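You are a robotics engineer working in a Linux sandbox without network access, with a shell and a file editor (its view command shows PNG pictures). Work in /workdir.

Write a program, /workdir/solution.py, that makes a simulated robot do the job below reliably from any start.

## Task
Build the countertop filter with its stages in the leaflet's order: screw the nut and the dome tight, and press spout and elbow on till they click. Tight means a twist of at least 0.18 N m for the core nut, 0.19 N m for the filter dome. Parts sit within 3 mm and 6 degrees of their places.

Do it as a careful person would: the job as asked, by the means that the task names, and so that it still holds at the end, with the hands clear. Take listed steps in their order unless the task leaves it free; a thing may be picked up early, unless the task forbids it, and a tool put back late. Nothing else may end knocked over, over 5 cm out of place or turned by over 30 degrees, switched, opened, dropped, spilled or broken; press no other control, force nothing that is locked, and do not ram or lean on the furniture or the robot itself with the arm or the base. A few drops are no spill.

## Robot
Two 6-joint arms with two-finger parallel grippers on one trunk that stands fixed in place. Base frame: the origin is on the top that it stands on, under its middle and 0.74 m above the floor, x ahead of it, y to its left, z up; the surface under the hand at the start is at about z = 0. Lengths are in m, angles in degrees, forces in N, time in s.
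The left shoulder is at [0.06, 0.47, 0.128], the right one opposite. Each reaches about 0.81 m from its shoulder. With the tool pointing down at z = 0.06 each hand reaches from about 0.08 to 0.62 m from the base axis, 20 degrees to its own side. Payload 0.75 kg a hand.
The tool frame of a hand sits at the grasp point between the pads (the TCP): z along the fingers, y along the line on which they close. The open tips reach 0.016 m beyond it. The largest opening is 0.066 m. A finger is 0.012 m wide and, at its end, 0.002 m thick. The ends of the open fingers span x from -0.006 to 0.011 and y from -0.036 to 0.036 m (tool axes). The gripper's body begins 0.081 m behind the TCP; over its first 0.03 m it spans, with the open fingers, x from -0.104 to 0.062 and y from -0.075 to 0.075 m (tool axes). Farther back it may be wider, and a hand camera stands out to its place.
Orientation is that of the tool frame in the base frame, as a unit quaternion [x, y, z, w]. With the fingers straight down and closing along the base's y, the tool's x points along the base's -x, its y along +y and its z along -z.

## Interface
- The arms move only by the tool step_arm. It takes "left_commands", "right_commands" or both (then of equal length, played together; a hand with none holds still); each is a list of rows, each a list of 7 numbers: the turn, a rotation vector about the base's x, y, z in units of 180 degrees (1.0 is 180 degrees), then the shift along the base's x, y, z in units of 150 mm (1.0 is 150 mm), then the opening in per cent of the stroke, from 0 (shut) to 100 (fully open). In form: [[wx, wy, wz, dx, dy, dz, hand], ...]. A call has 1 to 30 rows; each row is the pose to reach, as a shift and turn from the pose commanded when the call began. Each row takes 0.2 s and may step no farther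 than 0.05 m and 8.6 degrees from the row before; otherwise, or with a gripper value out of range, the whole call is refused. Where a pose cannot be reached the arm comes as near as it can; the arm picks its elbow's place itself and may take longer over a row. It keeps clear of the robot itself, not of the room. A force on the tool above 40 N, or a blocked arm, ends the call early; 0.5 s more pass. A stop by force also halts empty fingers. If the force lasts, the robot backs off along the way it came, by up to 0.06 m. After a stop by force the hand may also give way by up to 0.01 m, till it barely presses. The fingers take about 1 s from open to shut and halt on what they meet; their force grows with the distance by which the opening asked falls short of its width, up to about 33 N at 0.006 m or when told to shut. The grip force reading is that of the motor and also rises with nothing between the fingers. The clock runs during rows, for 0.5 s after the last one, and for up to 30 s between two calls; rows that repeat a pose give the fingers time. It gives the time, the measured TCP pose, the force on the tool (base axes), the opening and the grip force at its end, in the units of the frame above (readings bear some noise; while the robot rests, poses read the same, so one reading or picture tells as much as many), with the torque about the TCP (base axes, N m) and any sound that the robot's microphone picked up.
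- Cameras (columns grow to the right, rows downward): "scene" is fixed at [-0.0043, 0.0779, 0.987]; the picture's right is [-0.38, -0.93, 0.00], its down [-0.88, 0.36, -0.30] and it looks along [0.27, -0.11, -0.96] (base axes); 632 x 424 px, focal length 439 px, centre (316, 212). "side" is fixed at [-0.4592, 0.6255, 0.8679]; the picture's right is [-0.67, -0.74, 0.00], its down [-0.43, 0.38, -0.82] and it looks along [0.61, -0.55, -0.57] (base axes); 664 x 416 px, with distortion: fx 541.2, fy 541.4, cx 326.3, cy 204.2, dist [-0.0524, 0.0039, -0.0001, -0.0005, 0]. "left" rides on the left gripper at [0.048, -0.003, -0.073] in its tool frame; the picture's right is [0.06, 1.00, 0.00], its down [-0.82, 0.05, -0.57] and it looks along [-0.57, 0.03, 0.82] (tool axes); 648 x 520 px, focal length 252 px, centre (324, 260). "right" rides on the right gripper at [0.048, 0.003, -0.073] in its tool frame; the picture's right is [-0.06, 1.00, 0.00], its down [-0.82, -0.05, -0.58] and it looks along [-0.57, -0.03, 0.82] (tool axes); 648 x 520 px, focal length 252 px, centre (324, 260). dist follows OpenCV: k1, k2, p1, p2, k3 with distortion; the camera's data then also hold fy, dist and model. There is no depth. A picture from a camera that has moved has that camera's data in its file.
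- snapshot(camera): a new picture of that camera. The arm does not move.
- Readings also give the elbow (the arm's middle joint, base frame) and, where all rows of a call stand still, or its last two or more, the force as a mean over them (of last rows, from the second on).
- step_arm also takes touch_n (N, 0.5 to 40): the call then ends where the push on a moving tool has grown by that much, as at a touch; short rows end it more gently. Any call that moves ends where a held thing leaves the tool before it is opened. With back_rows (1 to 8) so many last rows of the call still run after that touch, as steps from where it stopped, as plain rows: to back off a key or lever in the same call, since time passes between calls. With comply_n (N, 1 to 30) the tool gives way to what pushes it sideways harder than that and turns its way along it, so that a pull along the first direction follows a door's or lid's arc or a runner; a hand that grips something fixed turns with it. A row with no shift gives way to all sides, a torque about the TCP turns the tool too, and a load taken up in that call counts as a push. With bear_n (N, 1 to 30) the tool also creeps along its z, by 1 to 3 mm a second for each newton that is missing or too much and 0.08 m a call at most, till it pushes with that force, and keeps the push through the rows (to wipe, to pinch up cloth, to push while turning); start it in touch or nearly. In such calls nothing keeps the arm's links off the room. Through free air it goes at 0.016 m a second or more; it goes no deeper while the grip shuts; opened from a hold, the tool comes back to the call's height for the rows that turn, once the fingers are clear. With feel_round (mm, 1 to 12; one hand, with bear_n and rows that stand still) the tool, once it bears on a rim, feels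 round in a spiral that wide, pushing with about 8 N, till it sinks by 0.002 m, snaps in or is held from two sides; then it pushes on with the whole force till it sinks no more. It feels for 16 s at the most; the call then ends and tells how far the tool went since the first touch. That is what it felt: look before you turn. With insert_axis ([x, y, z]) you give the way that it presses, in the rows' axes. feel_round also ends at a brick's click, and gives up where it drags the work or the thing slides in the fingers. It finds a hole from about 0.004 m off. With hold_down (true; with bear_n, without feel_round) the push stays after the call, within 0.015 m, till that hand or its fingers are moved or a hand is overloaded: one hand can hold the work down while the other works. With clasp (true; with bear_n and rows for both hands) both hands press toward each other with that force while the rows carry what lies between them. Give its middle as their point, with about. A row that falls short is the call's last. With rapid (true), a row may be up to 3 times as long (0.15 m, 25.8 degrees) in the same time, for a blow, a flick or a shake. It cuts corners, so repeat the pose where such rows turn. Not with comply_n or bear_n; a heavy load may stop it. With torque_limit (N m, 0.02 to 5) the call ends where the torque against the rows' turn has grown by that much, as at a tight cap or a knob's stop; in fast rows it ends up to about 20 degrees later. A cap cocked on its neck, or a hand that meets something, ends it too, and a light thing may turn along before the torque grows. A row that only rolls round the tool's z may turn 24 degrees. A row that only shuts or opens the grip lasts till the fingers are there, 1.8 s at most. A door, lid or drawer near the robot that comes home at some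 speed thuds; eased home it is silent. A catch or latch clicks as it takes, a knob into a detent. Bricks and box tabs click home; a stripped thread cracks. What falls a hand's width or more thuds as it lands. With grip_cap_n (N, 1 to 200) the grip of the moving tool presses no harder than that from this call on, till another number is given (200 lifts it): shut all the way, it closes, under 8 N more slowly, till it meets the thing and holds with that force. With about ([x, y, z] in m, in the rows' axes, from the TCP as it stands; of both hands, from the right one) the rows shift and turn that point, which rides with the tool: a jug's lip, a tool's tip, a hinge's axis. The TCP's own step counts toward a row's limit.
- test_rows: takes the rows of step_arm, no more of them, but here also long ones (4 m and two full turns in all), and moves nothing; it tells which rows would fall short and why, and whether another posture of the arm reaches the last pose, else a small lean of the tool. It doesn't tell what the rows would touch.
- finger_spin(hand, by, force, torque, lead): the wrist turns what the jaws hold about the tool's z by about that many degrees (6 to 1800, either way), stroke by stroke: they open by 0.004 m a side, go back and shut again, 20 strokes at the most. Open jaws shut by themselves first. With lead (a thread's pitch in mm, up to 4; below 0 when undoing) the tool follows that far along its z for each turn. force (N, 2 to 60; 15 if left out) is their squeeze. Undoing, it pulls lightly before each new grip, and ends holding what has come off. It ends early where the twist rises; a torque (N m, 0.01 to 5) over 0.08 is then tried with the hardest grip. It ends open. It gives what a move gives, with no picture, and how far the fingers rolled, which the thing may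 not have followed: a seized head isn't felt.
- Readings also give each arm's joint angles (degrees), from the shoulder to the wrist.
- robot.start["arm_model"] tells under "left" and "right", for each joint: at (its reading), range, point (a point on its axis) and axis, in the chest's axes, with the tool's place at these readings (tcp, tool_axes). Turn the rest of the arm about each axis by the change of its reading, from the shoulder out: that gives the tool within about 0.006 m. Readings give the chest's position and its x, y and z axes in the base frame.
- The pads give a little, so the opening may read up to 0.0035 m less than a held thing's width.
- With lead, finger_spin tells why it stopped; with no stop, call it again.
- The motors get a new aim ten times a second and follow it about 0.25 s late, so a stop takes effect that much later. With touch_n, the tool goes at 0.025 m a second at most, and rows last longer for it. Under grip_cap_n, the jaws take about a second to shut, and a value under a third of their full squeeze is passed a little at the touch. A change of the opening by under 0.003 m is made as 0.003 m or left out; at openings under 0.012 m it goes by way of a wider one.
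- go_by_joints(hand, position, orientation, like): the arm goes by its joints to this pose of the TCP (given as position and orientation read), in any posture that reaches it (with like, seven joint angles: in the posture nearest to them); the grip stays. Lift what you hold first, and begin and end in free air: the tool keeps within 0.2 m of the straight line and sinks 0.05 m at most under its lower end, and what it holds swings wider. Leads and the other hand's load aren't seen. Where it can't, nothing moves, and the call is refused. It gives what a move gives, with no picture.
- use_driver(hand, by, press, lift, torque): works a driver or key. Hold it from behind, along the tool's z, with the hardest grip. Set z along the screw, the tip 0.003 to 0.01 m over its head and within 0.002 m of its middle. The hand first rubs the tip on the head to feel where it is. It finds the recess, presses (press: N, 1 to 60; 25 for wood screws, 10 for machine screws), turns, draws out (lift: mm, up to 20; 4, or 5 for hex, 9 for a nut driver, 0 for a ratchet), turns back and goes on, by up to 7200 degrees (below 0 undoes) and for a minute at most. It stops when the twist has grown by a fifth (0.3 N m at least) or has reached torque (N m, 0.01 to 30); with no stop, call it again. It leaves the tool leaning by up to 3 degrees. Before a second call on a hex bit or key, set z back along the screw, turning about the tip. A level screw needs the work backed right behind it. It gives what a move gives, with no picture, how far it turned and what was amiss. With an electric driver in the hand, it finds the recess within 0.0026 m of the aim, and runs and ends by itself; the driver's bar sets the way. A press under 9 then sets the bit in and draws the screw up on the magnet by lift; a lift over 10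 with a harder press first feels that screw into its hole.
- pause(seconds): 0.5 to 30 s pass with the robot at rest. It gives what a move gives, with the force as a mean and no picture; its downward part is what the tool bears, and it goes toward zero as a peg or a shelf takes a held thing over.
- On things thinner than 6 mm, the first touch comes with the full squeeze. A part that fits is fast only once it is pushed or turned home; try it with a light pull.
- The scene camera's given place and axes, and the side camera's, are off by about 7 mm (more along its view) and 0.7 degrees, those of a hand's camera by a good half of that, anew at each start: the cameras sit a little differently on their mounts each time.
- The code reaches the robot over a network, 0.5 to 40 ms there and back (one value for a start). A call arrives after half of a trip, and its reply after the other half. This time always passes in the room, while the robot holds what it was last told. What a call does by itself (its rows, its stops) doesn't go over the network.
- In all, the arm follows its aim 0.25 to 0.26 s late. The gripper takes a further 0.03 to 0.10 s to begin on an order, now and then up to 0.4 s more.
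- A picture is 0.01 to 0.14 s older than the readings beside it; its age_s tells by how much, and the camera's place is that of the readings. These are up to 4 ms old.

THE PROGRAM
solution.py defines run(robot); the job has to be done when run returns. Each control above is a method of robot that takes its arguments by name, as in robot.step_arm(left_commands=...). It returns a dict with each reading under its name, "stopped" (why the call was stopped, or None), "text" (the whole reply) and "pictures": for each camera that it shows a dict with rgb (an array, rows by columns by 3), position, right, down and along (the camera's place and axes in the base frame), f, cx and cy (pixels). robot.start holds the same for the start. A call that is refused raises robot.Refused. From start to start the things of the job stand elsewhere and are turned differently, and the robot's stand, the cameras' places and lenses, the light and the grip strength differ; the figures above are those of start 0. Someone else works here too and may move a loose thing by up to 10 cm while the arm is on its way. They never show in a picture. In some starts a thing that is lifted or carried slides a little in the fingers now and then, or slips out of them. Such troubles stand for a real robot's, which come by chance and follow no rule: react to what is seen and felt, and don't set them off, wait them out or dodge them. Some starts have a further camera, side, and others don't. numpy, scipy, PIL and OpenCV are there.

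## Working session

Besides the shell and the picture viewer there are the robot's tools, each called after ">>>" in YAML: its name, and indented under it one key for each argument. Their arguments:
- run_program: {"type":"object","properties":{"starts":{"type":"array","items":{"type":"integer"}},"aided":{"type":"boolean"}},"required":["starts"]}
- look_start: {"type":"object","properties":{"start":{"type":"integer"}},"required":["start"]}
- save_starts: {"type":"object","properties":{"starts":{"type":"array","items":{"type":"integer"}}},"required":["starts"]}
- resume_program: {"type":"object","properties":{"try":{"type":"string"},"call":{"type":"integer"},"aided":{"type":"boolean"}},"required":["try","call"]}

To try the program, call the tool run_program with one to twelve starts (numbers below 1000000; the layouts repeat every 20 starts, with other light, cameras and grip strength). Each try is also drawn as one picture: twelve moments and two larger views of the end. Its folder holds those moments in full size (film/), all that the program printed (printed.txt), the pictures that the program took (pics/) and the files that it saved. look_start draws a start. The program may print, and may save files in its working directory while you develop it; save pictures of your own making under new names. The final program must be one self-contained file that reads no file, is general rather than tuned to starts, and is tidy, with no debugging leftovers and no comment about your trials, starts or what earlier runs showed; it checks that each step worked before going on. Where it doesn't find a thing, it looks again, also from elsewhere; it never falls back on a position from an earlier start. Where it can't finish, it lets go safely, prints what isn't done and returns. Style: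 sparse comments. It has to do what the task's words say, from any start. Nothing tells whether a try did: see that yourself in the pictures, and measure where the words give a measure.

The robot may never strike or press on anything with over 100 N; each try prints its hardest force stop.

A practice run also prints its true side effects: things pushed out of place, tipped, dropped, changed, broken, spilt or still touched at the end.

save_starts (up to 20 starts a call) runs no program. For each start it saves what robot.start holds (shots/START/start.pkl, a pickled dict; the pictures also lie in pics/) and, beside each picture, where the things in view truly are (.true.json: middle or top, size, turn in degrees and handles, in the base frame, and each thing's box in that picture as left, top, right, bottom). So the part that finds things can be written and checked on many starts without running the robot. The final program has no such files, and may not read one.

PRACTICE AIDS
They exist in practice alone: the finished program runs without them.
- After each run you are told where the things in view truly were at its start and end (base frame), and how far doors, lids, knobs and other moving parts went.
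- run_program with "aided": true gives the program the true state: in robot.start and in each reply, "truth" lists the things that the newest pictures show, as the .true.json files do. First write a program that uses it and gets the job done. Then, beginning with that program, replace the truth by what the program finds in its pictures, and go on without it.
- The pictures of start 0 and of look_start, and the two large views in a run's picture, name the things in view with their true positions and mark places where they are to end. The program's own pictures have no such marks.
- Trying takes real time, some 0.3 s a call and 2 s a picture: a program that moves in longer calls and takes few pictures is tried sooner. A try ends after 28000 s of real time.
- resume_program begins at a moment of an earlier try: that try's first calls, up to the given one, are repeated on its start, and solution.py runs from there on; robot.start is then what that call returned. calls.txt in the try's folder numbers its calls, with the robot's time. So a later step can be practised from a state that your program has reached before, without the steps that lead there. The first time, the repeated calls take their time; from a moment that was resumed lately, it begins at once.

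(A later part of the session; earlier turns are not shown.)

```bash
cd /workdir; cat src/4* src/1*; cat src/0*
```

```text
FULL_OPENING = 0.066
CAMERA = np.array([0.0478, 0, -0.0727])

# A wall may stand this close beside the right arm, whose elbow swings back towards it.
WALL = -0.56

# Corners of a finger as its camera sees them: both sides of the tip, the inner and the outer root.
FINGER = np.array([[0.0087, 0.0004, 0.017], [-0.0011, 0.0, 0.0157],
                   [-0.0229, 0.006, -0.0438], [0.0162, 0.0186, -0.0219]])


def finger_corners(opening):
    return [(FINGER + opening / 2 * Y) * [1, side, 1] for side in (1, -1)]


def fingers_shape(opening):
    shape = Shape()
    for a, b, c, d in finger_corners(opening):
        for start, end, count, low, high in ((a, b, 6, 0.2, 0.8), (b, c, 20, 0.05, 0.95), (d, a, 16, 0.25, 0.95)):
            shape.edge(start + np.linspace(low, high, count)[:, None] * (end - start), unit(end - start))
    return shape


def block(low, high, step=0.012):
    axes = [np.linspace(a, b, int((b - a) / step) + 2) for a, b in zip(low, high)]
    points = np.stack(np.meshgrid(*axes), -1).reshape(-1, 3)
    return points[((points == low) | (points == high)).any(1)]


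HAND_BODY = np.concatenate([
    block((-0.025, -0.075, -0.095), (0.025, 0.075, -0.07)),
    block((-0.035, -0.04, -0.24), (0.035, 0.04, -0.095), 0.02),
    block((-0.11, -0.027, -0.145), (-0.035, 0.027, -0.096)),
    block((0.04, -0.02, -0.105), (0.068, 0.02, -0.066))])


def hand_points(opening):
    """Points on the hand's surface in the tool frame, for keeping clear of things."""
    tip = np.array([[-0.003, 0, 0.016], [0.008, 0, 0.016], [-0.003, 0.002, 0.016], [0.008, 0.002, 0.016]])
    root = np.array([[-0.025, 0.004, -0.045], [0.025, 0.004, -0.045], [-0.022, 0.022, -0.045], [0.022, 0.022, -0.045]])
    finger = np.concatenate([*np.linspace(tip, root, 7), root - 0.015 * Z]) + opening / 2 * Y
    finger = np.r_[finger, (finger[::2] + finger[1::2])[6:] / 2]
    return np.r_[HAND_BODY, finger, finger * [1, -1, 1]]


class Arm:
    """One arm. Its poses are true ones: the readings, corrected by what its camera has shown."""

    JOINTS = [0, 1, 3, 4, 5, 6]
    SLACK = np.array([0.3, 0.65, 0.3, 0.1, 0.05, 0.15])
    STIFFNESS = np.array([4, 4, 4.5, 1.7, 1.7, 1.0])
    SAG = np.array([0, 7.5, 5, 0, 0, 0])

    def __init__(self, robot, side):
        self.robot, self.side = robot, side
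        start = robot.start
        model, chest = start['arm_model'][side], np.array(start['chest position'])
        self.at, self.limits, self.points, axes = (
            np.array(model[key])[self.JOINTS] for key in ('at', 'range', 'point', 'axis'))
        self.points, self.axes = self.points + chest, unit(axes)
        self.shoulder = self.points[1]
        self.home = frame(model['tcp'] + chest, Rotation.from_matrix(np.transpose(model['tool_axes'])).as_matrix())
        self.zero, self.offset, self.origin = np.zeros(6), np.zeros(3), np.zeros(3)
        self.calibrated, self.cast = False, ORIGIN
        self.lead, self.strain, self.push, self.clicked = np.zeros(6), np.zeros(6), 0.0, False
        self.opening, self.axis, self.touch = FULL_OPENING, -Z, None
        self.read(start)
        hand = np.sign(self.shoulder[1])
        self.given_mount = upright(CAMERA - 0.0029 * hand * Y, 176.6 * hand) @ turned(Y, 35.1) @ turned(Z, -90)
        self.mount = self.given_mount

    def chain(self, joints):
        """The tool's pose as it would be read, and a point and the direction of each joint's axis."""
        turns = rotation(self.axes * np.radians(joints - self.at)[..., None])
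        links = frame(self.points - (turns @ self.points[..., None])[..., 0], turns)
        frames = np.stack(list(itertools.accumulate(np.moveaxis(links, -3, 0), np.matmul)), -3)
        points = transform(frames, self.points[:, None])[..., 0, :]
        return frames[..., -1, :, :] @ self.home, points, rotate(frames, self.axes[:, None])[..., 0, :]

    def unchain(self, pose, joints):
        joints = joints + np.zeros(pose.shape[:-2] + (6,))
        for _ in range(20):
            reached, points, axes = self.chain(joints)
            error = gap(reached, pose)
            if np.abs(error).max() < 1e-5:
                break
            slopes = np.concatenate([axes, np.cross(axes, reached[..., None, :3, 3] - points)], -1)
            step = np.linalg.solve(slopes @ np.swapaxes(slopes, -1, -2) + 1e-6 * np.eye(6), slopes @ error[..., None])
            step = np.degrees(step[..., 0])
            joints = joints + step / np.maximum(1, np.abs(step).max(-1, keepdims=True) / 25)
        return joints, np.abs(error).max(-1) < 1e-4

    def tool_at(self, joints):
        return frame(self.origin) @ self.chain(joints + self.zero)[0] @ frame(self.offset)

    @property
    def tool(self):
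        return self.tool_at(self.joints)

    def solve(self, tool, seed=None):
        """Joint angles for tool poses, and the degrees left to the nearest limit (below 0: out of reach)."""
        if seed is None:
            swing = heading(tool[..., :3, 3] - 0.2 * tool[..., :3, 2] - self.shoulder)
            swing = swing - heading(self.points[4] - self.shoulder)
            roll = heading(tool[..., :3, 1]) - heading(self.home[:3, 1]) - swing
            seed = np.zeros(swing.shape + (6,)) + [0, 10, 80, 0, 70, 0]
            for joint, turn in ((0, swing), (5, roll)):
                seed[..., joint] = wrap(self.at[joint] + turn * np.sign(self.axes[joint, 2]))
        joints, found = self.unchain(frame(-self.origin) @ tool @ frame(-self.offset), seed + self.zero)
        joints = wrap(joints - self.zero)
        room = np.minimum(joints - self.limits[:, 0], self.limits[:, 1] - joints).min(-1)
        return joints, np.where(found, np.min([room, 400 * self.elbow_room(joints), joints[..., 4] - 8], axis=0), -90)

    def forearm(self, joints):
        """Points from the elbow to the wrist."""
        points = self.chain(joints)[1]
        return np.linspace(points[..., 2, :], points[..., 4, :], 12, axis=-2)

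    def elbow_room(self, joints):
        """How far the arm keeps from the wall and the trunk."""
        forearm = self.forearm(joints)
        return np.minimum(forearm[..., 0, 1] - WALL, np.linalg.norm(forearm[..., :2], axis=-1).min(-1)) - 0.055

    def read(self, reply):
        side = self.side
        self.reply, self.force = reply, np.array(reply[side + '_force'])  #D
        self.reading = frame(reply[side + '_position'], Rotation.from_quat(reply[side + '_orientation']).as_matrix())
        self.joints = self.unchain(self.reading, np.array(reply[side + '_joint angles'])[self.JOINTS])[0]
        self.width = reply[side + '_opening']
        return self.listen(reply)

    def listen(self, reply):
        heard = [line for line in reply['text'].splitlines() if line.startswith('heard')]
        self.clicked |= any('snap' in line or 'click' in line for line in heard)
        return reply

    def ask(self, control, **arguments):
        try:
            return self.read(control(**arguments))
        except self.robot.Refused as refusal:
            raise Trouble(f'a move was refused: {refusal}')

    def call(self, rows, **options):
        commands = np.c_[rows[:, :3] / np.pi, rows[:, 3:] / 0.15, np.full(len(rows), 100 * self.opening / FULL_OPENING)]
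        reply = self.ask(self.robot.step_arm, **{self.side + '_commands': commands.tolist()}, **options)
        self.axis = rotation(rows[-1, :3]) @ self.axis
        if 'now the measured one' in reply['text']:
            self.axis, self.lead = self.reading[:3, 2], self.SAG * self.give(self.joints)
            self.strain, self.push = np.zeros(6), 0.0
        return reply

    def give(self, joints):
        """Degrees that the joints give for each newton with which the tool pushes down."""
        pose, points, axes = self.chain(joints)
        return -np.cross(axes, pose[..., None, :3, 3] - points)[..., 2] / self.STIFFNESS

    def aim(self, joints):
        """The pose that has to be commanded for these joint angles, as the arm sags under its weight."""
        return self.chain(joints - self.SAG * self.give(joints))[0]

    def follow(self, path, push=None, rest=1, **options):
        """Moves through these joint angles, leading each joint by its friction. Returns why it stopped, if so.

        With push, the joints are also led by what they give under that force, and how far they
        are held back tells the force with which the tool then pushes down.
        """
        for part in np.array_split(path, 1 + (len(path) - 1) // 29):
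            before, held, lead, commands = self.joints, self.joints, self.lead, []
            for joints, share in zip(part, np.linspace(0, 1, len(part) + 1)[1:]):
                way = np.sign(joints - held) * (np.abs(joints - held) > np.where((joints - held) * lead > 0, 0.02, 0.1))
                lead = np.where(way != 0, way * np.maximum(way * lead, self.SLACK), lead)
                held = np.where(way != 0, joints, held)
                commands.append(held + lead + (1 - share) * self.strain + share * (push or 0) * self.give(held))
            origin = self.aim(before + self.lead + self.strain)
            reply = self.call(gap(origin, self.aim(np.array(commands + commands[-1:] * rest))), **options)
            if stopped := reply['stopped'] or next((key for key in reply if 'out of reach' in key), None):
                self.strain, self.push = np.zeros(6), 0.0
                return stopped
            self.lead, give = np.clip(lead, -self.SLACK, self.SLACK), self.give(self.joints)
            self.strain = commands[-1] - self.lead - self.joints
            self.push = (self.strain * self.STIFFNESS) @ give / ((give * self.STIFFNESS) @ give)
            self.felt = self.push  #D
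            if push is None or self.push < 2.5:
                stuck = np.abs(self.joints - before) < 0.08
                self.lead = self.lead + stuck * np.clip(self.strain, -self.SLACK, self.SLACK)
                self.strain, self.push = np.zeros(6), 0.0
        return None

    def straight(self, tool, step=0.02, **options):
        change = gap(self.tool, tool)
        count = 2 + int(max(np.linalg.norm(change[3:]) / step, np.linalg.norm(change[:3]) / 0.08,
                            abs(self.push - (options.get('push') or 0)) / 4))
        path, room = self.solve(nudge(self.tool, np.linspace(0, change, count + 1)[1:]), self.joints)
        if room.min() < -3:
            raise Trouble(f'the {self.side} arm cannot reach that far')
        return self.follow(path, **options)

    def swing_path(self, start, goal):
        probes = self.tool_at(np.linspace(start, goal, 9))
        change = np.linalg.norm(gap(probes[:-1], probes[1:]).reshape(-1, 2, 3), axis=2).max(0) * 8
        return np.linspace(start, goal, 2 + int(max(change[0] / 0.115, change[1] / 0.032)))[1:]

    def settle(self, tool, aside=0.0008, height=0.003, turn=0.6):
        """Corrects what is out of tolerance and leaves the rest, as each reversal of a joint stirs up new errors."""
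        for _ in range(6):
            error = gap(self.tool, tool)
            wrong = [np.degrees(np.linalg.norm(error[:3])) > turn, np.linalg.norm(error[3:5]) > aside,
                     abs(error[5]) > height]
            if not any(wrong):
                break
            self.move(nudge(self.tool, error * np.repeat(wrong, (3, 2, 1))), 0.012, rest=0)
        log('   settle', _, 1000 * gap(self.tool, tool)[3:], np.degrees(gap(self.tool, tool)[:3]))  #D

    def move(self, tool, step=0.02, **options):
        if stopped := self.straight(tool, step, **options):
            raise Trouble(f'the {self.side} arm was stopped: {stopped}')

    def lower(self, tool, most, step=0.008, near=0.003):
        """Lowers the tool straight down to a pose, or till it is held up near it, and returns the height left.

        Where it is held up sooner, it pushes harder step by step, with up to so many newtons.
        It also stops at a click, and where the fingers slip.
        """
        before, stride, stalls, clicked, width = np.inf, 0, 0, self.clicked, self.width
        for _ in range(60):
            left = self.tool[2, 3] - tool[2, 3]
            stalls = stalls + 1 if before - left < 0.4 * stride else 0
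            log('   lower', 1000 * left, 'push %.1f' % getattr(self, 'felt', 0), 1000 * gap(self.tool, tool)[3:5], np.degrees(gap(self.tool, tool)[:3]), self.force, 1000 * self.width)  #D
            if not stalls:
                self.touch = self.tool
            stuck = stalls and (left < near or self.push > most - 1.5)
            if left < 0.0008 or stuck or self.clicked > clicked or self.width < width - 0.001:
                break
            give, push = self.give(self.joints), self.push
            spare = max(min(most + 4, 34) - push, 2) if push else 34
            stride = min(step, left, spare * np.radians((give * self.STIFFNESS) @ give) / 2)
            if stalls > (push == 0):
                stride, push = min(left, 0.0015), push + 4
            before = left
            if self.straight(raised(tool, left - stride), max(stride / 2.5, 0.002), push=min(push, most), rest=0):
                return self.tool[2, 3] - tool[2, 3]
        return left

    def ease(self):
        """Takes the push off what the tool bears on."""
        self.move(self.tool, push=0, rest=0)

    def relax(self):
        """Takes the lead off the joints, so that they don't creep on while the hand rolls."""
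        change = gap(self.aim(self.joints + self.lead + self.strain), self.aim(self.joints))
        self.lead, self.strain, self.push = np.zeros(6), np.zeros(6), 0.0
        self.call(np.outer([0.5, 1], change))

    def grip(self, opening, force=200):
        self.opening = opening
        self.call(np.zeros((1, 6)), grip_cap_n=force)

    @property
    def spin(self):
        """The last joint's angle, counted clockwise as seen from behind the hand."""
        return self.joints[5] * np.sign(self.axes[5] @ self.home[:3, 2])

    def roll(self, to, step=23, **options):
        """Turns the last joint alone to this spin. Returns why it stopped, if so."""
        by = to - self.spin
        turns = np.radians(np.linspace(0, by, 2 + int(abs(by) / step))[1:])
        return self.call(np.outer(turns, np.r_[self.axis, ORIGIN]), **options)['stopped']

    def look(self):
        view = View(self.listen(self.robot.snapshot(camera=self.side))['pictures'][self.side], self.cast)
        self.joints = self.unchain(view.place @ inverse(self.given_mount), self.joints)[0]
        view.joints, view.place = self.joints, self.mount
        view.bare = view.free.copy()
        for corners in finger_corners(self.width):
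            side = np.sign(corners[3, 1]) * Y
            view.cover(np.r_[corners, corners[2:] + 0.03 * side - 0.02 * Z, corners[2:] - 0.03 * Z])
        view.place = self.tool @ self.mount
        return view

    def find_mount(self):
        """Measures where the camera sits on the hand, from the open fingers."""
        view = self.look()
        view.place, view.free = np.eye(4), view.bare
        guess, shape = inverse(self.given_mount), fingers_shape(self.width)
        fit = refine(view, shape, guess, spread(0.3, (3, 4, 7)), 6000)
        note('mount', view, fit, 1000 * gap(self.given_mount, inverse(fit.pose))[3:])  #D
        if fit.quality > 0.8:
            self.mount = inverse(fit.pose)
        return fit.quality > 0.8

    def calibrate(self, sightings, place):
        """Finds the joints' zero errors from sightings of the filter base at this place; returns the base's pose."""
        joints = np.array([view.joints for view, _ in sightings])
        seen = np.array([inverse(view.place) @ fit.pose for view, fit in sightings])
        weights = np.array([np.linalg.inv(np.linalg.cholesky(
            4 * np.linalg.inv(fit.information) + np.diag(spread(0.12, 0.4) ** 2))) for _, fit in sightings])
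        prior = np.array([0.5, 0.8, 0.8, 2, 2, 2.5, 0.0015, 0.0015, 0.0015, 0.02, 0.02])

        def misfit(x):
            self.zero, self.offset, self.origin = np.split(np.r_[x[:-1] * prior, 0], (6, 9))
            errors = gap(self.tool_at(joints) @ self.mount @ seen, upright(place, x[-1]))
            return np.r_[(weights @ errors[..., None]).ravel(), x[:-1]]

        x = least_squares(misfit, np.r_[0 * prior, heading(sightings[0][1].pose[:, 0])], loss='soft_l1').x
        misfits = np.linalg.norm(misfit(x)[:-len(prior)].reshape(-1, 6), axis=1)
        log('calibrated', self.side, self.zero, 1000 * self.offset, 1000 * self.origin, x[-1], 'misfit', misfits)  #D
        return upright(place, x[-1]), misfits
"""Builds the countertop filter: seal, five stages, plate, nut, dome, spout and inlet elbow.

Poses are 4 x 4 matrices in the base frame. Lengths are in m, angles in degrees.
"""
import itertools

import cv2
import numpy as np
from scipy.optimize import least_squares
from scipy.spatial.transform import Rotation

X, Y, Z = np.eye(3)
ORIGIN, FLAT = np.zeros(3), X + Y


class Trouble(Exception):
    """A step did not work out."""


def unit(v):
    return v / (np.linalg.norm(v, axis=-1, keepdims=True) + 1e-12)


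def frame(position=ORIGIN, axes=np.eye(3)):
    position, axes = np.asarray(position, float), np.asarray(axes, float)
    pose = np.zeros(np.broadcast_shapes(position.shape[:-1], axes.shape[:-2]) + (4, 4))
    pose[..., :3, :3], pose[..., :3, 3], pose[..., 3, 3] = axes, position, 1
    return pose


def rotation(vector):
    vector = np.asarray(vector, float)
    matrices = Rotation.from_rotvec(vector.reshape(-1, 3)).as_matrix()
    return matrices.reshape(vector.shape[:-1] + (3, 3))


def turned(axis, degrees):
    return frame(ORIGIN, rotation(np.radians(degrees)[..., None] * axis))


def inverse(pose):
    return np.linalg.inv(pose)


def rotate(pose, vectors):
    return vectors @ np.swapaxes(pose[..., :3, :3], -1, -2)


def transform(pose, points):
    return rotate(pose, points) + (pose[..., None, :3, 3] if np.ndim(points) > 1 else pose[..., :3, 3])


def nudge(pose, change):
    """Turns a pose about its own origin by change[:3] (radians) and shifts it by change[3:]."""
    change = np.asarray(change, float)
    return frame(pose[..., :3, 3] + change[..., 3:], rotation(change[..., :3]) @ pose[..., :3, :3])


def gap(a, b):
    """The change that nudges pose a onto pose b."""
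    turn = b[..., :3, :3] @ np.swapaxes(a[..., :3, :3], -1, -2)
    vector = Rotation.from_matrix(turn.reshape(-1, 3, 3)).as_rotvec().reshape(turn.shape[:-1])
    return np.concatenate([vector, b[..., :3, 3] - a[..., :3, 3]], -1)


def raised(pose, height):
    return frame(height * Z) @ pose


def heading(vector):
    return np.degrees(np.arctan2(vector[..., 1], vector[..., 0]))


def facing(tool):
    """The yaw of a hand whose fingers close on a level line."""
    return heading(tool[..., :, 1]) - 90


def angle(a, b):
    return np.degrees(np.arccos(np.clip((unit(a) * unit(b)).sum(-1), -1, 1)))


def wrap(degrees):
    return (degrees + 180) % 360 - 180


def upright(position, yaw=0.0):
    return frame(position) @ turned(Z, yaw)


def pointing(position, yaw, lean):
    """A tool pose with the fingers down, leant so that they point along yaw with the camera low."""
    return upright(position, yaw) @ turned(Y, 180.0 - np.asarray(lean))


def placed(solids, pose):
    return [(*transform(pose, np.array([a, b])), radius) for a, b, radius in solids]


def distance(points, solids):
    """The least distance of each set of points from these cylinders."""
    least = np.full(points.shape[:-2], np.inf)
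    for a, b, radius in solids:
        axis, length = unit(b - a), np.linalg.norm(b - a)
        along = (points - a) @ axis
        aside = np.sqrt(np.maximum(((points - a) ** 2).sum(-1) - along ** 2, 0)) - radius
        beyond = np.abs(along - length / 2) - length / 2
        apart = np.hypot(np.maximum(aside, 0), np.maximum(beyond, 0)) + np.minimum(np.maximum(aside, beyond), 0)
        least = np.minimum(least, apart.min(-1))
    return least


def spread(turn, shift):
    """Standard deviations of a pose, from degrees and millimetres (one number or three)."""
    return np.r_[np.radians(turn) * np.ones(3), np.asarray(shift) / 1000 * np.ones(3)]


import os, pickle, time
np.set_printoptions(precision=2, suppress=True, linewidth=200)
DEV = dict(calls=[], trace=[], n=0, t=0, quiet=False, out='.')
def log(*a):
    with open(DEV['out'] + '/log.txt', 'a') as f:
        print('%3d %5.1f' % (DEV['n'], DEV['t']), *[('%.2f' % x) if isinstance(x, float) else x for x in a], file=f)
def trace(kind, **k): DEV['trace'].append((kind, k))
def note(tag, view, fit, *a):
    log(tag, 'q %.2f n %d c %.2f' % (fit.quality, fit.count, getattr(fit, 'colour', 0)), 1000 * fit.pose[:3, 3], 'tilt', np.degrees(fit.pose[:2, 2]), 'yaw %.1f' % heading(fit.pose[:, 0]), *a)
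    im = np.clip(view.image[..., ::-1], 0, 255).astype(np.uint8).copy(); im[~view.free] //= 2
    im = cv2.resize(im, None, fx=2, fy=2)
    if id(view) in getattr(fit, 'marks', {}):
        for p, o, g in zip(*fit.marks[id(view)]):
            cv2.circle(im, tuple(map(int, (2 * p + 0.5).round())), 1, (0, 255, 0) if abs(o) < 1 and g > 0.034 else (0, 0, 255), -1)
    os.makedirs(DEV['out'] + '/fits', exist_ok=True)
    cv2.imwrite(DEV['out'] + '/fits/%03d_%s.jpg' % (DEV['n'], tag.replace(' ', '_')), im, [1, 85])
class Recorder:
    def __init__(s, robot):
        s.robot, s.start, s.Refused = robot, robot.start, robot.Refused
        s.keep('start', {}, robot.start)
    def keep(s, name, k, r):
        r = dict(r)
        if 'pictures' in r:
            r['pictures'] = {c: dict(p, rgb=cv2.imencode('.png', p['rgb'], [16, 1])[1]) for c, p in r['pictures'].items()}
        with open('calls.pkl', 'ab') as f: pickle.dump((name, k, r), f)
    def __getattr__(s, name):
        def call(**k):
            DEV['n'] += 1
            r = getattr(s.robot, name)(**k); s.keep(name, k, r)
            DEV['t'] = r.get('t', DEV['t']); DEV['truth'] = r.get('truth', DEV.get('truth'))
            usual = ('stops so far', 'left_', 'right_', 'chest', 't:', 'left joints allow', 'right joints allow', 'taken', 'truth')
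            odd = [l for l in r['text'].split('\n') if l and not l.startswith(usual)]
            if odd and name != 'snapshot': log('      >>', name, odd)
            return r
        return call
class _Out(pickle.Pickler):
    def persistent_id(s, o): return o.name if isinstance(o, Part) else None
class _In(pickle.Unpickler):
    def persistent_load(s, n): return next(p for p in PARTS if p.name == n)
def checkpoint(job, tag, **extra):
    log('=====', tag)
    st = dict(job={k: v for k, v in job.__dict__.items() if k not in ('robot', 'arms')}, n=DEV['n'], extra=extra,
              arms={h: {k: v for k, v in a.__dict__.items() if k != 'robot'} for h, a in job.arms.items()})
    with open(DEV['out'] + '/ck_%03d_%s.pkl' % (DEV['n'], tag.replace(' ', '_')), 'wb') as f: _Out(f).dump(st)
def restore(robot, path):
    st = _In(open(path, 'rb')).load(); job = Job.__new__(Job); job.__dict__.update(st['job']); job.robot = robot; job.arms = {}
    for h, d in st['arms'].items():
        a = job.arms[h] = Arm.__new__(Arm); a.__dict__.update(d); a.robot = robot
    DEV['n'] = st['n']; job.__dict__.setdefault('shunned', [])
    return job, st['extra']
def truly(robot, camera, *names):
    r = robot.snapshot(camera=camera)
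    for t in (r.get('truth') or {}).get('things', []) if isinstance(r.get('truth'), dict) else r.get('truth') or []:
        if any(n in t['name'] for n in names): log('   TRUE', t['name'], t['centre'], 'yaw', t.get('yaw'), 'tilt', t.get('tilt'), t.get('foot_top_z'))
    return r
def layout(robot):
    p = np.array(robot.start['left_position'] + robot.start['right_position'])
    T = robot.start['truth']; T = T.get('things', T) if isinstance(T, dict) else T
    b = next(t for t in T if t['name'] == 'filter base')
    import json
    def base(s):
        J = json.load(open('/workdir/shots/%d/pics/000_scene.true.json' % s)); J = J.get('things', J) if isinstance(J, dict) else J
        return next(t for t in J if t['name'] == 'filter base')['centre']
    return int(np.argmin([np.linalg.norm(np.subtract(base(s), b['centre'])) for s in range(20)]))
def tell(arm, tag):
    log(tag, 1000 * arm.tool[:3, 3], 'tilt', np.degrees(arm.tool[:2, 2]), 'j5 %.1f' % arm.joints[5], arm.force, arm.reply[arm.side + '_ft_torque'], 'w %.1f' % (1000 * arm.width), 'push %.1f' % arm.push)
```

```bash
cd /workdir; . tools/show.sh; show 050_start324 50 125 190; sed -n 1,200p src/2_shapes.py | grep -n "STUD_TOP\|BOSS_TOP\|NIPPLE_TOP" | head -20
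```

```text
 53 90.2 settle 5 [2.52 0.04 0.94] [0.05 0.09 -0.12]
 54 90.2 held q 0.89 n 76 c 0.40 [-0.01 0. -0.01] tilt [0.07 0.01] yaw 0.0 turned [-0.01 0.07 0.01]
 54 90.2 base q 0.93 n 125 c 0.36 [360.54 -47.5 -0.23] tilt [0.01 0.06] yaw 95.1 moved [0.15 -0.21 0.04]
 54 90.2 misplaced [2.68 168.55 0.14]
 54 90.2 ===== core seal above
 59 95.9 settle 5 [0.03 0. 0.01] [-0.17 -0.17 -0.03]
 60 95.9 held q 0.91 n 76 c 0.35 [0.11 -0.01 -0.16] tilt [0.08 -0.04] yaw -0.0 turned [0.04 0.08 -0.03]
 60 95.9 base q 0.91 n 120 c 0.31 [360.64 -47.25 -0.51] tilt [-0.03 0.12] yaw 95.1 moved [0.07 0.09 -0.28]
 60 95.9 misplaced [1.56 153.63 0.25]
 61 97.5 settle 1 [0.04 -0.25 -0.07] [-0.4 -0.36 0.03]
 62 97.5 held q 0.86 n 76 c 0.39 [0.15 -0. -0.3] tilt [0.16 -0.03] yaw -0.0 turned [0.03 0.16 -0.02]
 62 97.5 base q 0.93 n 122 c 0.33 [360.61 -47.39 -0.42] tilt [-0.01 0.05] yaw 95.1 moved [0.06 -0.46 0.09]
 62 97.5 misplaced [0.49 153.59 0.61]
 62 97.5 lower 8.61 push 0.2 [-0.23 0.58] [-0.5 -0.35 -0.08] [7. -9. -1.8] 36.00
 63 99.5 lower 6.32 push 0.7 [-0.51 -2.31] [0.24 0.06 0.07] [7.8 -11.6 0.1] 36.00
 64 100.9 lower 4.38 push 0.9 [1.98 -0.18] [0.11 -0.05 0.01] [-7.1 9. 0.1] 36.00
 65 102.2 lower 4.00 push 0.8 [0.88 0.14] [0.05 0.19 0.45] [-8.3 14.3 0.8] 36.00
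 66 103.6 lower 2.63 push 1.1 [0.43 0.48] [0.55 -0.49 -0.53] [-0.4 2.8 10.9] 36.00
 67 104.5 lower 1.78 push 5.0 [0.42 0.62] [0.21 0.3 -0.23] [-5.5 7. 10.2] 36.00
 68 105.5 lower 1.61 push 4.2 [0.44 0.52] [0.04 0.44 0.16] [-8.6 11.4 7.] 36.00
 68 105.5 missed [-0.34 -0.66] next [0. 0.5]
 71 108.2 (wide search, near had 0.52)
 71 108.2 held q 0.84 n 76 c 0.31 [-0.84 -0.06 1.23] tilt [14.25 2.83] yaw 1.9 turned [-2.59 14.45 2.14]
 71 108.2 base q 0.90 n 133 c 0.34 [360.65 -47.37 -0.37] tilt [-0.02 0.11] yaw 95.0 moved [0.08 -0.11 0.06]
 71 108.2 misplaced [3.09 148.8 15.16]
 74 113.0 settle 3 [-0.26 -0.06 -1.07] [-0.23 0.14 -0.06]
 74 113.0 lower 8.68 push 0.1 [-0.26 -0.06] [-0.23 0.14 -0.06] [-6.8 7.1 -0.2] 36.00
 75 114.3 lower 6.47 push 0.8 [-1.12 0.37] [-0.09 0.18 0.18] [-0.2 -0.2 3.1] 36.00
 76 115.7 lower 3.19 push 1.2 [-1.13 0.22] [0.19 -0.14 0.04] [0.4 -0.4 3.5] 36.00
 77 116.9 lower 2.61 push 1.1 [-0.92 0.25] [0.63 -0.21 -0.31] [2.8 0.5 6.6] 36.00
 78 118.0 lower 2.10 push 1.2 [-0.37 0.13] [0.27 -0.11 -0.45] [0.4 1.5 5.1] 36.00
 79 119.2 lower 0.87 push 5.2 [0.26 0.29] [-0.17 0.87 0.61] [-3.1 5. 6.2] 36.00
 80 120.1 lower 0.76 push 4.4 [0.37 0.2] [-0.19 0.51 0.25] [2.9 -5.4 7.] 36.00
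 80 120.1 lower 11.76 push 4.4 [0.37 0.2] [-0.19 0.51 0.25] [2.9 -5.4 7.] 36.00
 81 121.5 lower 11.66 push 7.1 [0.32 0.22] [0.09 0.26 0.28] [0.1 0.7 12.8] 36.00
 82 122.6 lower 10.35 push 11.1 [0.16 -0.14] [0.28 -0.2 0.05] [-1.1 2.5 12.6] 36.00
 83 124.0 lower 7.99 push 12.8 [-0. 0.48] [0.41 -0.02 0.21] [2.4 -1.8 17.3] 36.00
 84 125.2 lower 2.56 push 15.0 [0.23 -0.31] [-0.37 -0.2 0.21] [-0.7 -1.3 17.] 36.00
 85 126.3 lower -2.30 push 13.9 [0.35 -0.27] [-0.44 -0.35 0.07] [1.7 -0.8 18.6] 36.00
 85 126.3 lower 93.70 push 13.9 [0.35 -0.27] [-0.44 -0.35 0.07] [1.7 -0.8 18.6] 36.00
 86 127.7 lower 84.25 push 14.1 [0.26 -0.16] [0.04 0.15 0.2] [2.1 -2.6 17.5] 36.00
 87 129.0 lower 73.96 push 13.8 [0.26 -0.26] [-0.04 0.05 0.1] [2.4 -1.5 18.3] 36.00
 88 130.4 lower 64.47 push 14.0 [0.25 0.03] [0. 0.07 0.04] [2.4 -2.2 18.] 36.00
 89 131.8 lower 55.37 push 14.3 [0.27 0.12] [-0.07 -0.02 -0.05] [2.2 -2.3 17.] 36.00
 90 133.1 lower 43.83 push 13.2 [0.22 0.43] [-0.09 0. 0.06] [1.3 -1.2 18.8] 36.00
 91 134.5 lower 34.27 push 13.5 [-0.01 0.63] [-0.04 0.1 0.14] [1.6 -2.9 17.7] 36.00
 92 135.8 lower 24.98 push 13.8 [0.43 0.15] [0.08 0.13 -0.11] [1.7 -2.1 16.8] 36.00
 93 137.2 lower 14.72 push 13.5 [0.49 0.35] [0.05 0.09 -0.14] [1.1 -1.3 18.] 36.00
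 94 138.6 lower 6.36 push 14.2 [0.27 0.25] [0.1 0.27 0.09] [0.5 -0.8 18.2] 36.00
 95 139.9 lower 6.11 push 17.1 [0.37 0.17] [0.39 0.68 0.32] [-0.6 2.5 22.6] 35.70
 99 144.2 base q 0.94 n 181 c 0.47 [360.23 -47.47 0.22] tilt [0.03 0.25] yaw 95.0 moved [-0.38 -0.89 0.59]
 99 144.2 seated q 0.85 n 78 c 0.37 [360.74 -47.7 43.97] tilt [-1.07 0.37] yaw 95.0 off [0.51 -0.23 5.75] [-0.37 -1.07 0.]
 99 144.2 press 43.75 lean -0.4 aim -0.96
101 147.4 settle 2 [-0.41 0.57 0.01] [-0.04 0.15 -0.16]
102 148.6 lower 18.69 push -0.1 [-0.22 1.35] [0.03 0.17 -0.34] [-5.2 7.8 0.9] 21.70
103 149.9 lower 11.04 push 2.0 [-0.28 1.25] [0.44 0.18 0.14] [0.3 -1. 5.7] 21.50
104 151.3 lower 9.74 push 4.6 [-0.59 1.69] [1.14 0.2 -0.32] [-1.4 1.1 13.5] 21.50
105 152.4 lower 9.73 push 9.2 [-0.61 1.96] [0.65 -0.11 -0.46] [-2. 2.2 10.7] 21.50
106 153.6 lower 9.23 push 13.6 [-0.18 2.64] [0.49 -0.32 -0.56] [-3.3 4.3 15.1] 21.70
107 154.7 lower 9.05 push 18.2 [0.42 1.05] [0.31 -0.23 -0.33] [3.2 -5.9 14.9] 21.70
108 155.9 lower 6.34 push 21.2 [1.39 0.14] [0.16 -0.23 -0.35] [-1.1 -0.1 16.8] 21.70
109 157.3 lower 4.39 push 23.2 [1.23 0.03] [0.44 -0.64 -0.3] [-2.2 5.7 34.7] 21.70
112 161.0 base q 0.94 n 193 c 0.44 [360.27 -47.13 -0.04] tilt [0.05 0.18] yaw 95.1 moved [0.04 0.35 -0.26]
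112 161.0 seated q 0.75 n 75 c 0.38 [360.45 -46.67 37.87] tilt [0.13 -0.09] yaw 95.1 off [0.18 0.46 -0.09] [0.09 0.13 -0.]
112 161.0 ===== sediment stage
112 161.0 travel left [319.98 164.11 193.05] margin 6.3 [31.27 151.33] 10
114 164.6 spot sediment stage q 0.90 n 125 c 0.77 [353.51 126.2 6.91] tilt [-0.19 0.2] yaw 0.0
114 164.6 spot carbon stage q 0.94 n 125 c 0.72 [428.8 187.66 0.08] tilt [0.36 -0.1] yaw 0.0
114 164.6 spot mineral stage q 0.74 n 122 c 0.64 [264.49 127.49 5.45] tilt [0.04 0.35] yaw -0.0
114 164.6 spot stone stage q 0.78 n 91 c 0.83 [358.78 255.46 1.33] tilt [0.19 0.02] yaw -0.0
114 164.6 plan sediment stage [0 18] 0.00 2.10
114 164.6 travel left [356.63 126.2 52.6] margin 4.0 [151.66 13.6] 23
116 171.4 sediment stage q 0.73 n 122 c 0.55 [355.29 125.24 4.01] tilt [-0.33 -0.] yaw 0.0 moved [1.78 -0.96 -2.89]
117 172.8 settle 1 [-0.3 -0.67 -1.49] [-0.16 -0.11 -0.2]
117 172.8 lower 17.38 push 1.3 [-0.3 -0.67] [-0.16 -0.11 -0.2] [-8.8 7.2 1.1] 65.80
118 174.4 lower 9.33 push -0.2 [-0.38 0.21] [0.24 -0.57 0.23] [-3.7 2.6 1.7] 65.80
119 175.9 lower 1.63 push 1.2 [-1.6 1.37] [0.47 0.27 0.2] [1.3 -1.3 3.2] 65.80
120 177.1 lower -0.35 push -0.4 [0.77 -0.79] [-0.15 -0.09 0.14] [-1.2 1.6 1.4] 65.80
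121 178.1 settle 1 [-0.28 0.18 -0.41] [-0.19 0.27 0.04]
122 180.1 gripped 42.60 16.70
123 181.5 travel left [356.58 -23.41 201.29] margin 4.0 [27.6 15.] 25
125 187.4 held q 0.84 n 125 c 0.45 [0.81 0.84 -1.37] tilt [0.23 -0.92] yaw 1.6 turned [0.93 0.22 1.56]
125 187.4 base q 0.91 n 215 c 0.40 [360.55 -46.67 -0.33] tilt [-0.08 0.31] yaw 95.0 moved [0.28 0.45 -0.29]
125 187.4 misplaced [17.43 179.77 1.55]
112:SLAB_TOP, BOSS_TOP, STUD_TOP, COLLAR_TOP, NIPPLE_TOP = 0.024, 0.038, 0.164, 0.0294, 0.0433
131:    shape.rim(STUD_TOP * Z, 0.0032, 14, wall=-1)
132:    shape.solids += [(SLAB_TOP * Z, 0.0366 * Z, 0.025), (BOSS_TOP * Z, 0.147 * Z, 0.0058)]
136:        shape.rim(port + NIPPLE_TOP * Z, 0.0026, 10)
```

```bash
cd /workdir; cat tools/show.sh; ls exp | tail -30; ls; cat tools/build.py; cat exp/f4.py; ls tries 2>/dev/null | tail
```

```text
show () 
{ 
    awk -v a=$2 -v b=$3 '$1>=a && $1<=b' runs/$1/log.txt | grep -v ' cpu\|dome tray' | sed 's/  */ /g; s/\[ /[/g; s/ \]/]/g' | cut -c1-${4:-160}
}
base.py
e1.py
e2.py
e3.py
e4.py
f1.py
f2.py
f3.py
f4.py
final_039.py
final_048.py
final_049.py
id1.py
kin.py
n1.py
q1.py
r1.py
s1.py
s2.py
s3.py
s4.py
t1.py
w1.py
y1.py
__pycache__
exp
pics
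runs
shots
solution.py
src
src_030
src_031
src_033
src_034
src_035
src_037
src_038
src_039
src_040
src_045
src_048
start0
tools
v
import sys,glob,re
final='final' in sys.argv; extra=[a for a in sys.argv[1:] if a.endswith('.py')]
files=sorted(glob.glob('/workdir/src/[1-9]_*.py'))
txt=''.join(open(f).read() for f in files)
if final:
    txt=''.join(l for l in txt.splitlines(True) if not l.rstrip().endswith('#D'))
    txt=re.sub(r"except Trouble as trouble:\n(?![^\n]*trouble)", "except Trouble:\n", txt)
    txt=txt.replace('''0.029)]\n\n\nHOOK''','''0.029)]\nHOOK''').replace('''0.115)]\n\n\nBACK_OFF''','''0.115)]\nBACK_OFF''')
else:
    txt+=open('/workdir/src/0_dev.txt').read()+''.join('\n\n'+open(f).read() for f in extra)
    txt+='''
_run = run
def run(robot):
    t0 = time.process_time()
    try: _run(Recorder(robot))
    finally:
        pickle.dump(DEV['trace'], open('trace.pkl', 'wb')); log('cpu', time.process_time() - t0)
'''
open('/workdir/solution.py','w').write(txt); compile(txt,'solution.py','exec'); print(len(txt.splitlines()),'lines')
def truly(*a): pass
_run0 = run
def run(robot):
    try: _run0(robot)
    except Exception:
        import traceback; log(traceback.format_exc()); print('CRASH', traceback.format_exc(limit=-1)[-300:])
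```

```bash
cd /workdir; cat exp/r1.py exp/s4.py; ls runs | tail -8; ls runs/050_start324 | head -20; sed -n 50,58p runs/050_start324/calls.txt | cut -c1-200; grep -n "washer_shape" -A14 src/2_shapes.py | head -40
```

```text
def run(robot):
    a = Arm(robot, 'right'); S = {}
    def tell(tag):
        q = a.unchain(S['c'], a.joints)[0]
        log(tag, 1000 * a.reading[:3, 3], 'tilt', np.degrees(a.reading[:2, 2]), 'j', a.joints, 'c-j', q - a.joints, a.force, a.reply['right_ft_torque'])
    def rows(R, **k):
        r = a.call(R, **k); S['c'] = nudge(S['c'], R[-1]); return r['stopped']
    def roll(by, step=23, **k):
        return rows(np.outer(np.radians(np.linspace(0, by, 2 + int(abs(by) / step))[1:]), np.r_[S['c'][:3, 2], ORIGIN]), **k)
    S['c'] = frame(a.reading[:3, 3], np.diag([-1., 1, -1])); tell('start')
    for place in ([0.33, -0.15, 0.2], [0.37, -0.1, 0.18]):
        P = pointing(place, 50, 0)
        try:
            r = a.ask(robot.go_by_joints, hand='right', position=list(place), orientation=Rotation.from_matrix(P[:3, :3]).as_quat().tolist())
        except Trouble as t:
            log(t); continue
        S['c'] = P; tell('gone')
        roll(-165 - a.joints[5]); tell('roll')
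        for by in (82, 82, 82, 82, -328):
            roll(by); tell('roll %d' % by)
        rows(np.outer([0.5, 1], [0, 0, 0, 0, 0, -0.02])); tell('down')
        for by in (164, 164, -328):
            roll(by); tell('roll %d' % by)
        rows(np.outer([0.5, 1], [0, 0, 0, 0, 0, 0.02])); tell('up')
        for by in (164, 164, -328):
            roll(by); tell('roll %d' % by)
        c = S['c']
        st = roll(100, torque_limit=0.02); S['c'] = c @ turned(Z, a.joints[5] - a.unchain(c, a.joints)[0][5]); tell('limit %s' % st)
        for by in (180, -180):
            roll(by); tell('roll %d' % by)
        st = rows(np.outer(np.linspace(0.1, 1, 10), [0, 0, 0, 0, 0.03, 0]), touch_n=0.5); tell('touch %s' % st)
        for by in (180, -180):
            roll(by); tell('roll %d' % by)
def state(arm, tool, tag=''):
    log('   ', tag, 'err', 1000 * gap(arm.tool, tool)[3:], np.degrees(gap(arm.tool, tool)[:3]), 'push %.1f' % arm.push, arm.force, 1000 * arm.width)
def run(robot):
    job, extra = restore(robot, '/workdir/runs/014_start0/ck_049_felt.pkl')
    arm = job.arms['left']; yaw = extra['yaw']; arm.read(robot.start); DEV['n'] = 54
    arm.strain = 17 * arm.give(arm.joints)
    v = arm.look(); job.see_held(arm, v, spread(5, 4))
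    goal = job.over(0.042, yaw); goal[:2, 3] += [0.0003, -0.0007]
    arm.straight(raised(goal, arm.tool[2, 3] - goal[2, 3] + 0.002), push=0); state(arm, goal, 'relaxed')
    for k in range(22):
        left = arm.tool[2, 3] - goal[2, 3]
        if left < 0.002 or arm.push > 30: break
        arm.straight(raised(goal, left - min(left, 0.008)), 0.003, push=max(arm.push, 0), rest=0); state(arm, goal)
        if k % 5 == 4: v = arm.look(); f = refine([v], SEAL.shape, arm.tool @ job.held[1], spread(6, 2)); note('held', v, f)
    arm.look()
049_start319
049_start320
049_start321
049_start324
049_start325
050_start315
050_start321
050_start324
calls.pkl
calls.txt
ck_018_core_seal.pkl
ck_054_core_seal_above.pkl
ck_112_sediment_stage.pkl
ck_151_sediment_stage_above.pkl
ck_180_alloy_stage.pkl
ck_198_alloy_stage_above.pkl
ck_215_carbon_stage.pkl
ck_262_carbon_stage_above.pkl
ck_286_mineral_stage.pkl
ck_324_mineral_stage_above.pkl
ck_351_stone_stage.pkl
ck_383_stone_stage_above.pkl
ck_432_pressure_plate.pkl
ck_451_pressure_plate_above.pkl
ck_464_core_nut.pkl
ck_493_core_nut_above.pkl
ck_611_core_nut_snug.pkl
ck_629_filter_dome.pkl
50 87.3 s step_arm
51 88.3 s step_arm
52 89.3 s step_arm
53 90.2 s step_arm
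54 90.3 s snapshot
55 92.1 s step_arm
56 93.0 s step_arm
57 94.0 s step_arm
58 94.9 s step_arm
92:def washer_shape(colour, radius, height):
93-    chamfer, hole = 0.0005, 0.0064
94-    inner = radius - chamfer
95-    shape = Shape().lathe([(inner, 0), (radius, chamfer), (radius, height - chamfer), (inner, height)], 48)
96-    shape.rim(height * Z, inner, 24, wall=1).rim(height * Z, hole, 24).rim(ORIGIN, hole, 12, -1)
97-    return shape.fill(colour, 0, height, inner)
98-
99-
100-def stage_shape(colour):
101-    shape = Shape().rim(0.0199 * Z, 0.0216, 48).rim(0.0199 * Z, 0.00635, 24).rim(ORIGIN, 0.0216, 42, -1)
102-    for height in (0, 0.0025, 0.0175):
103-        shape.rim(height * Z, 0.02195, 36, wall=1)
104-    return shape.bar(np.linspace(0.005 * Z, 0.015 * Z, 4), 0.0216).fill(colour, 0, 0.0199, 0.0216)
105-
106-
```

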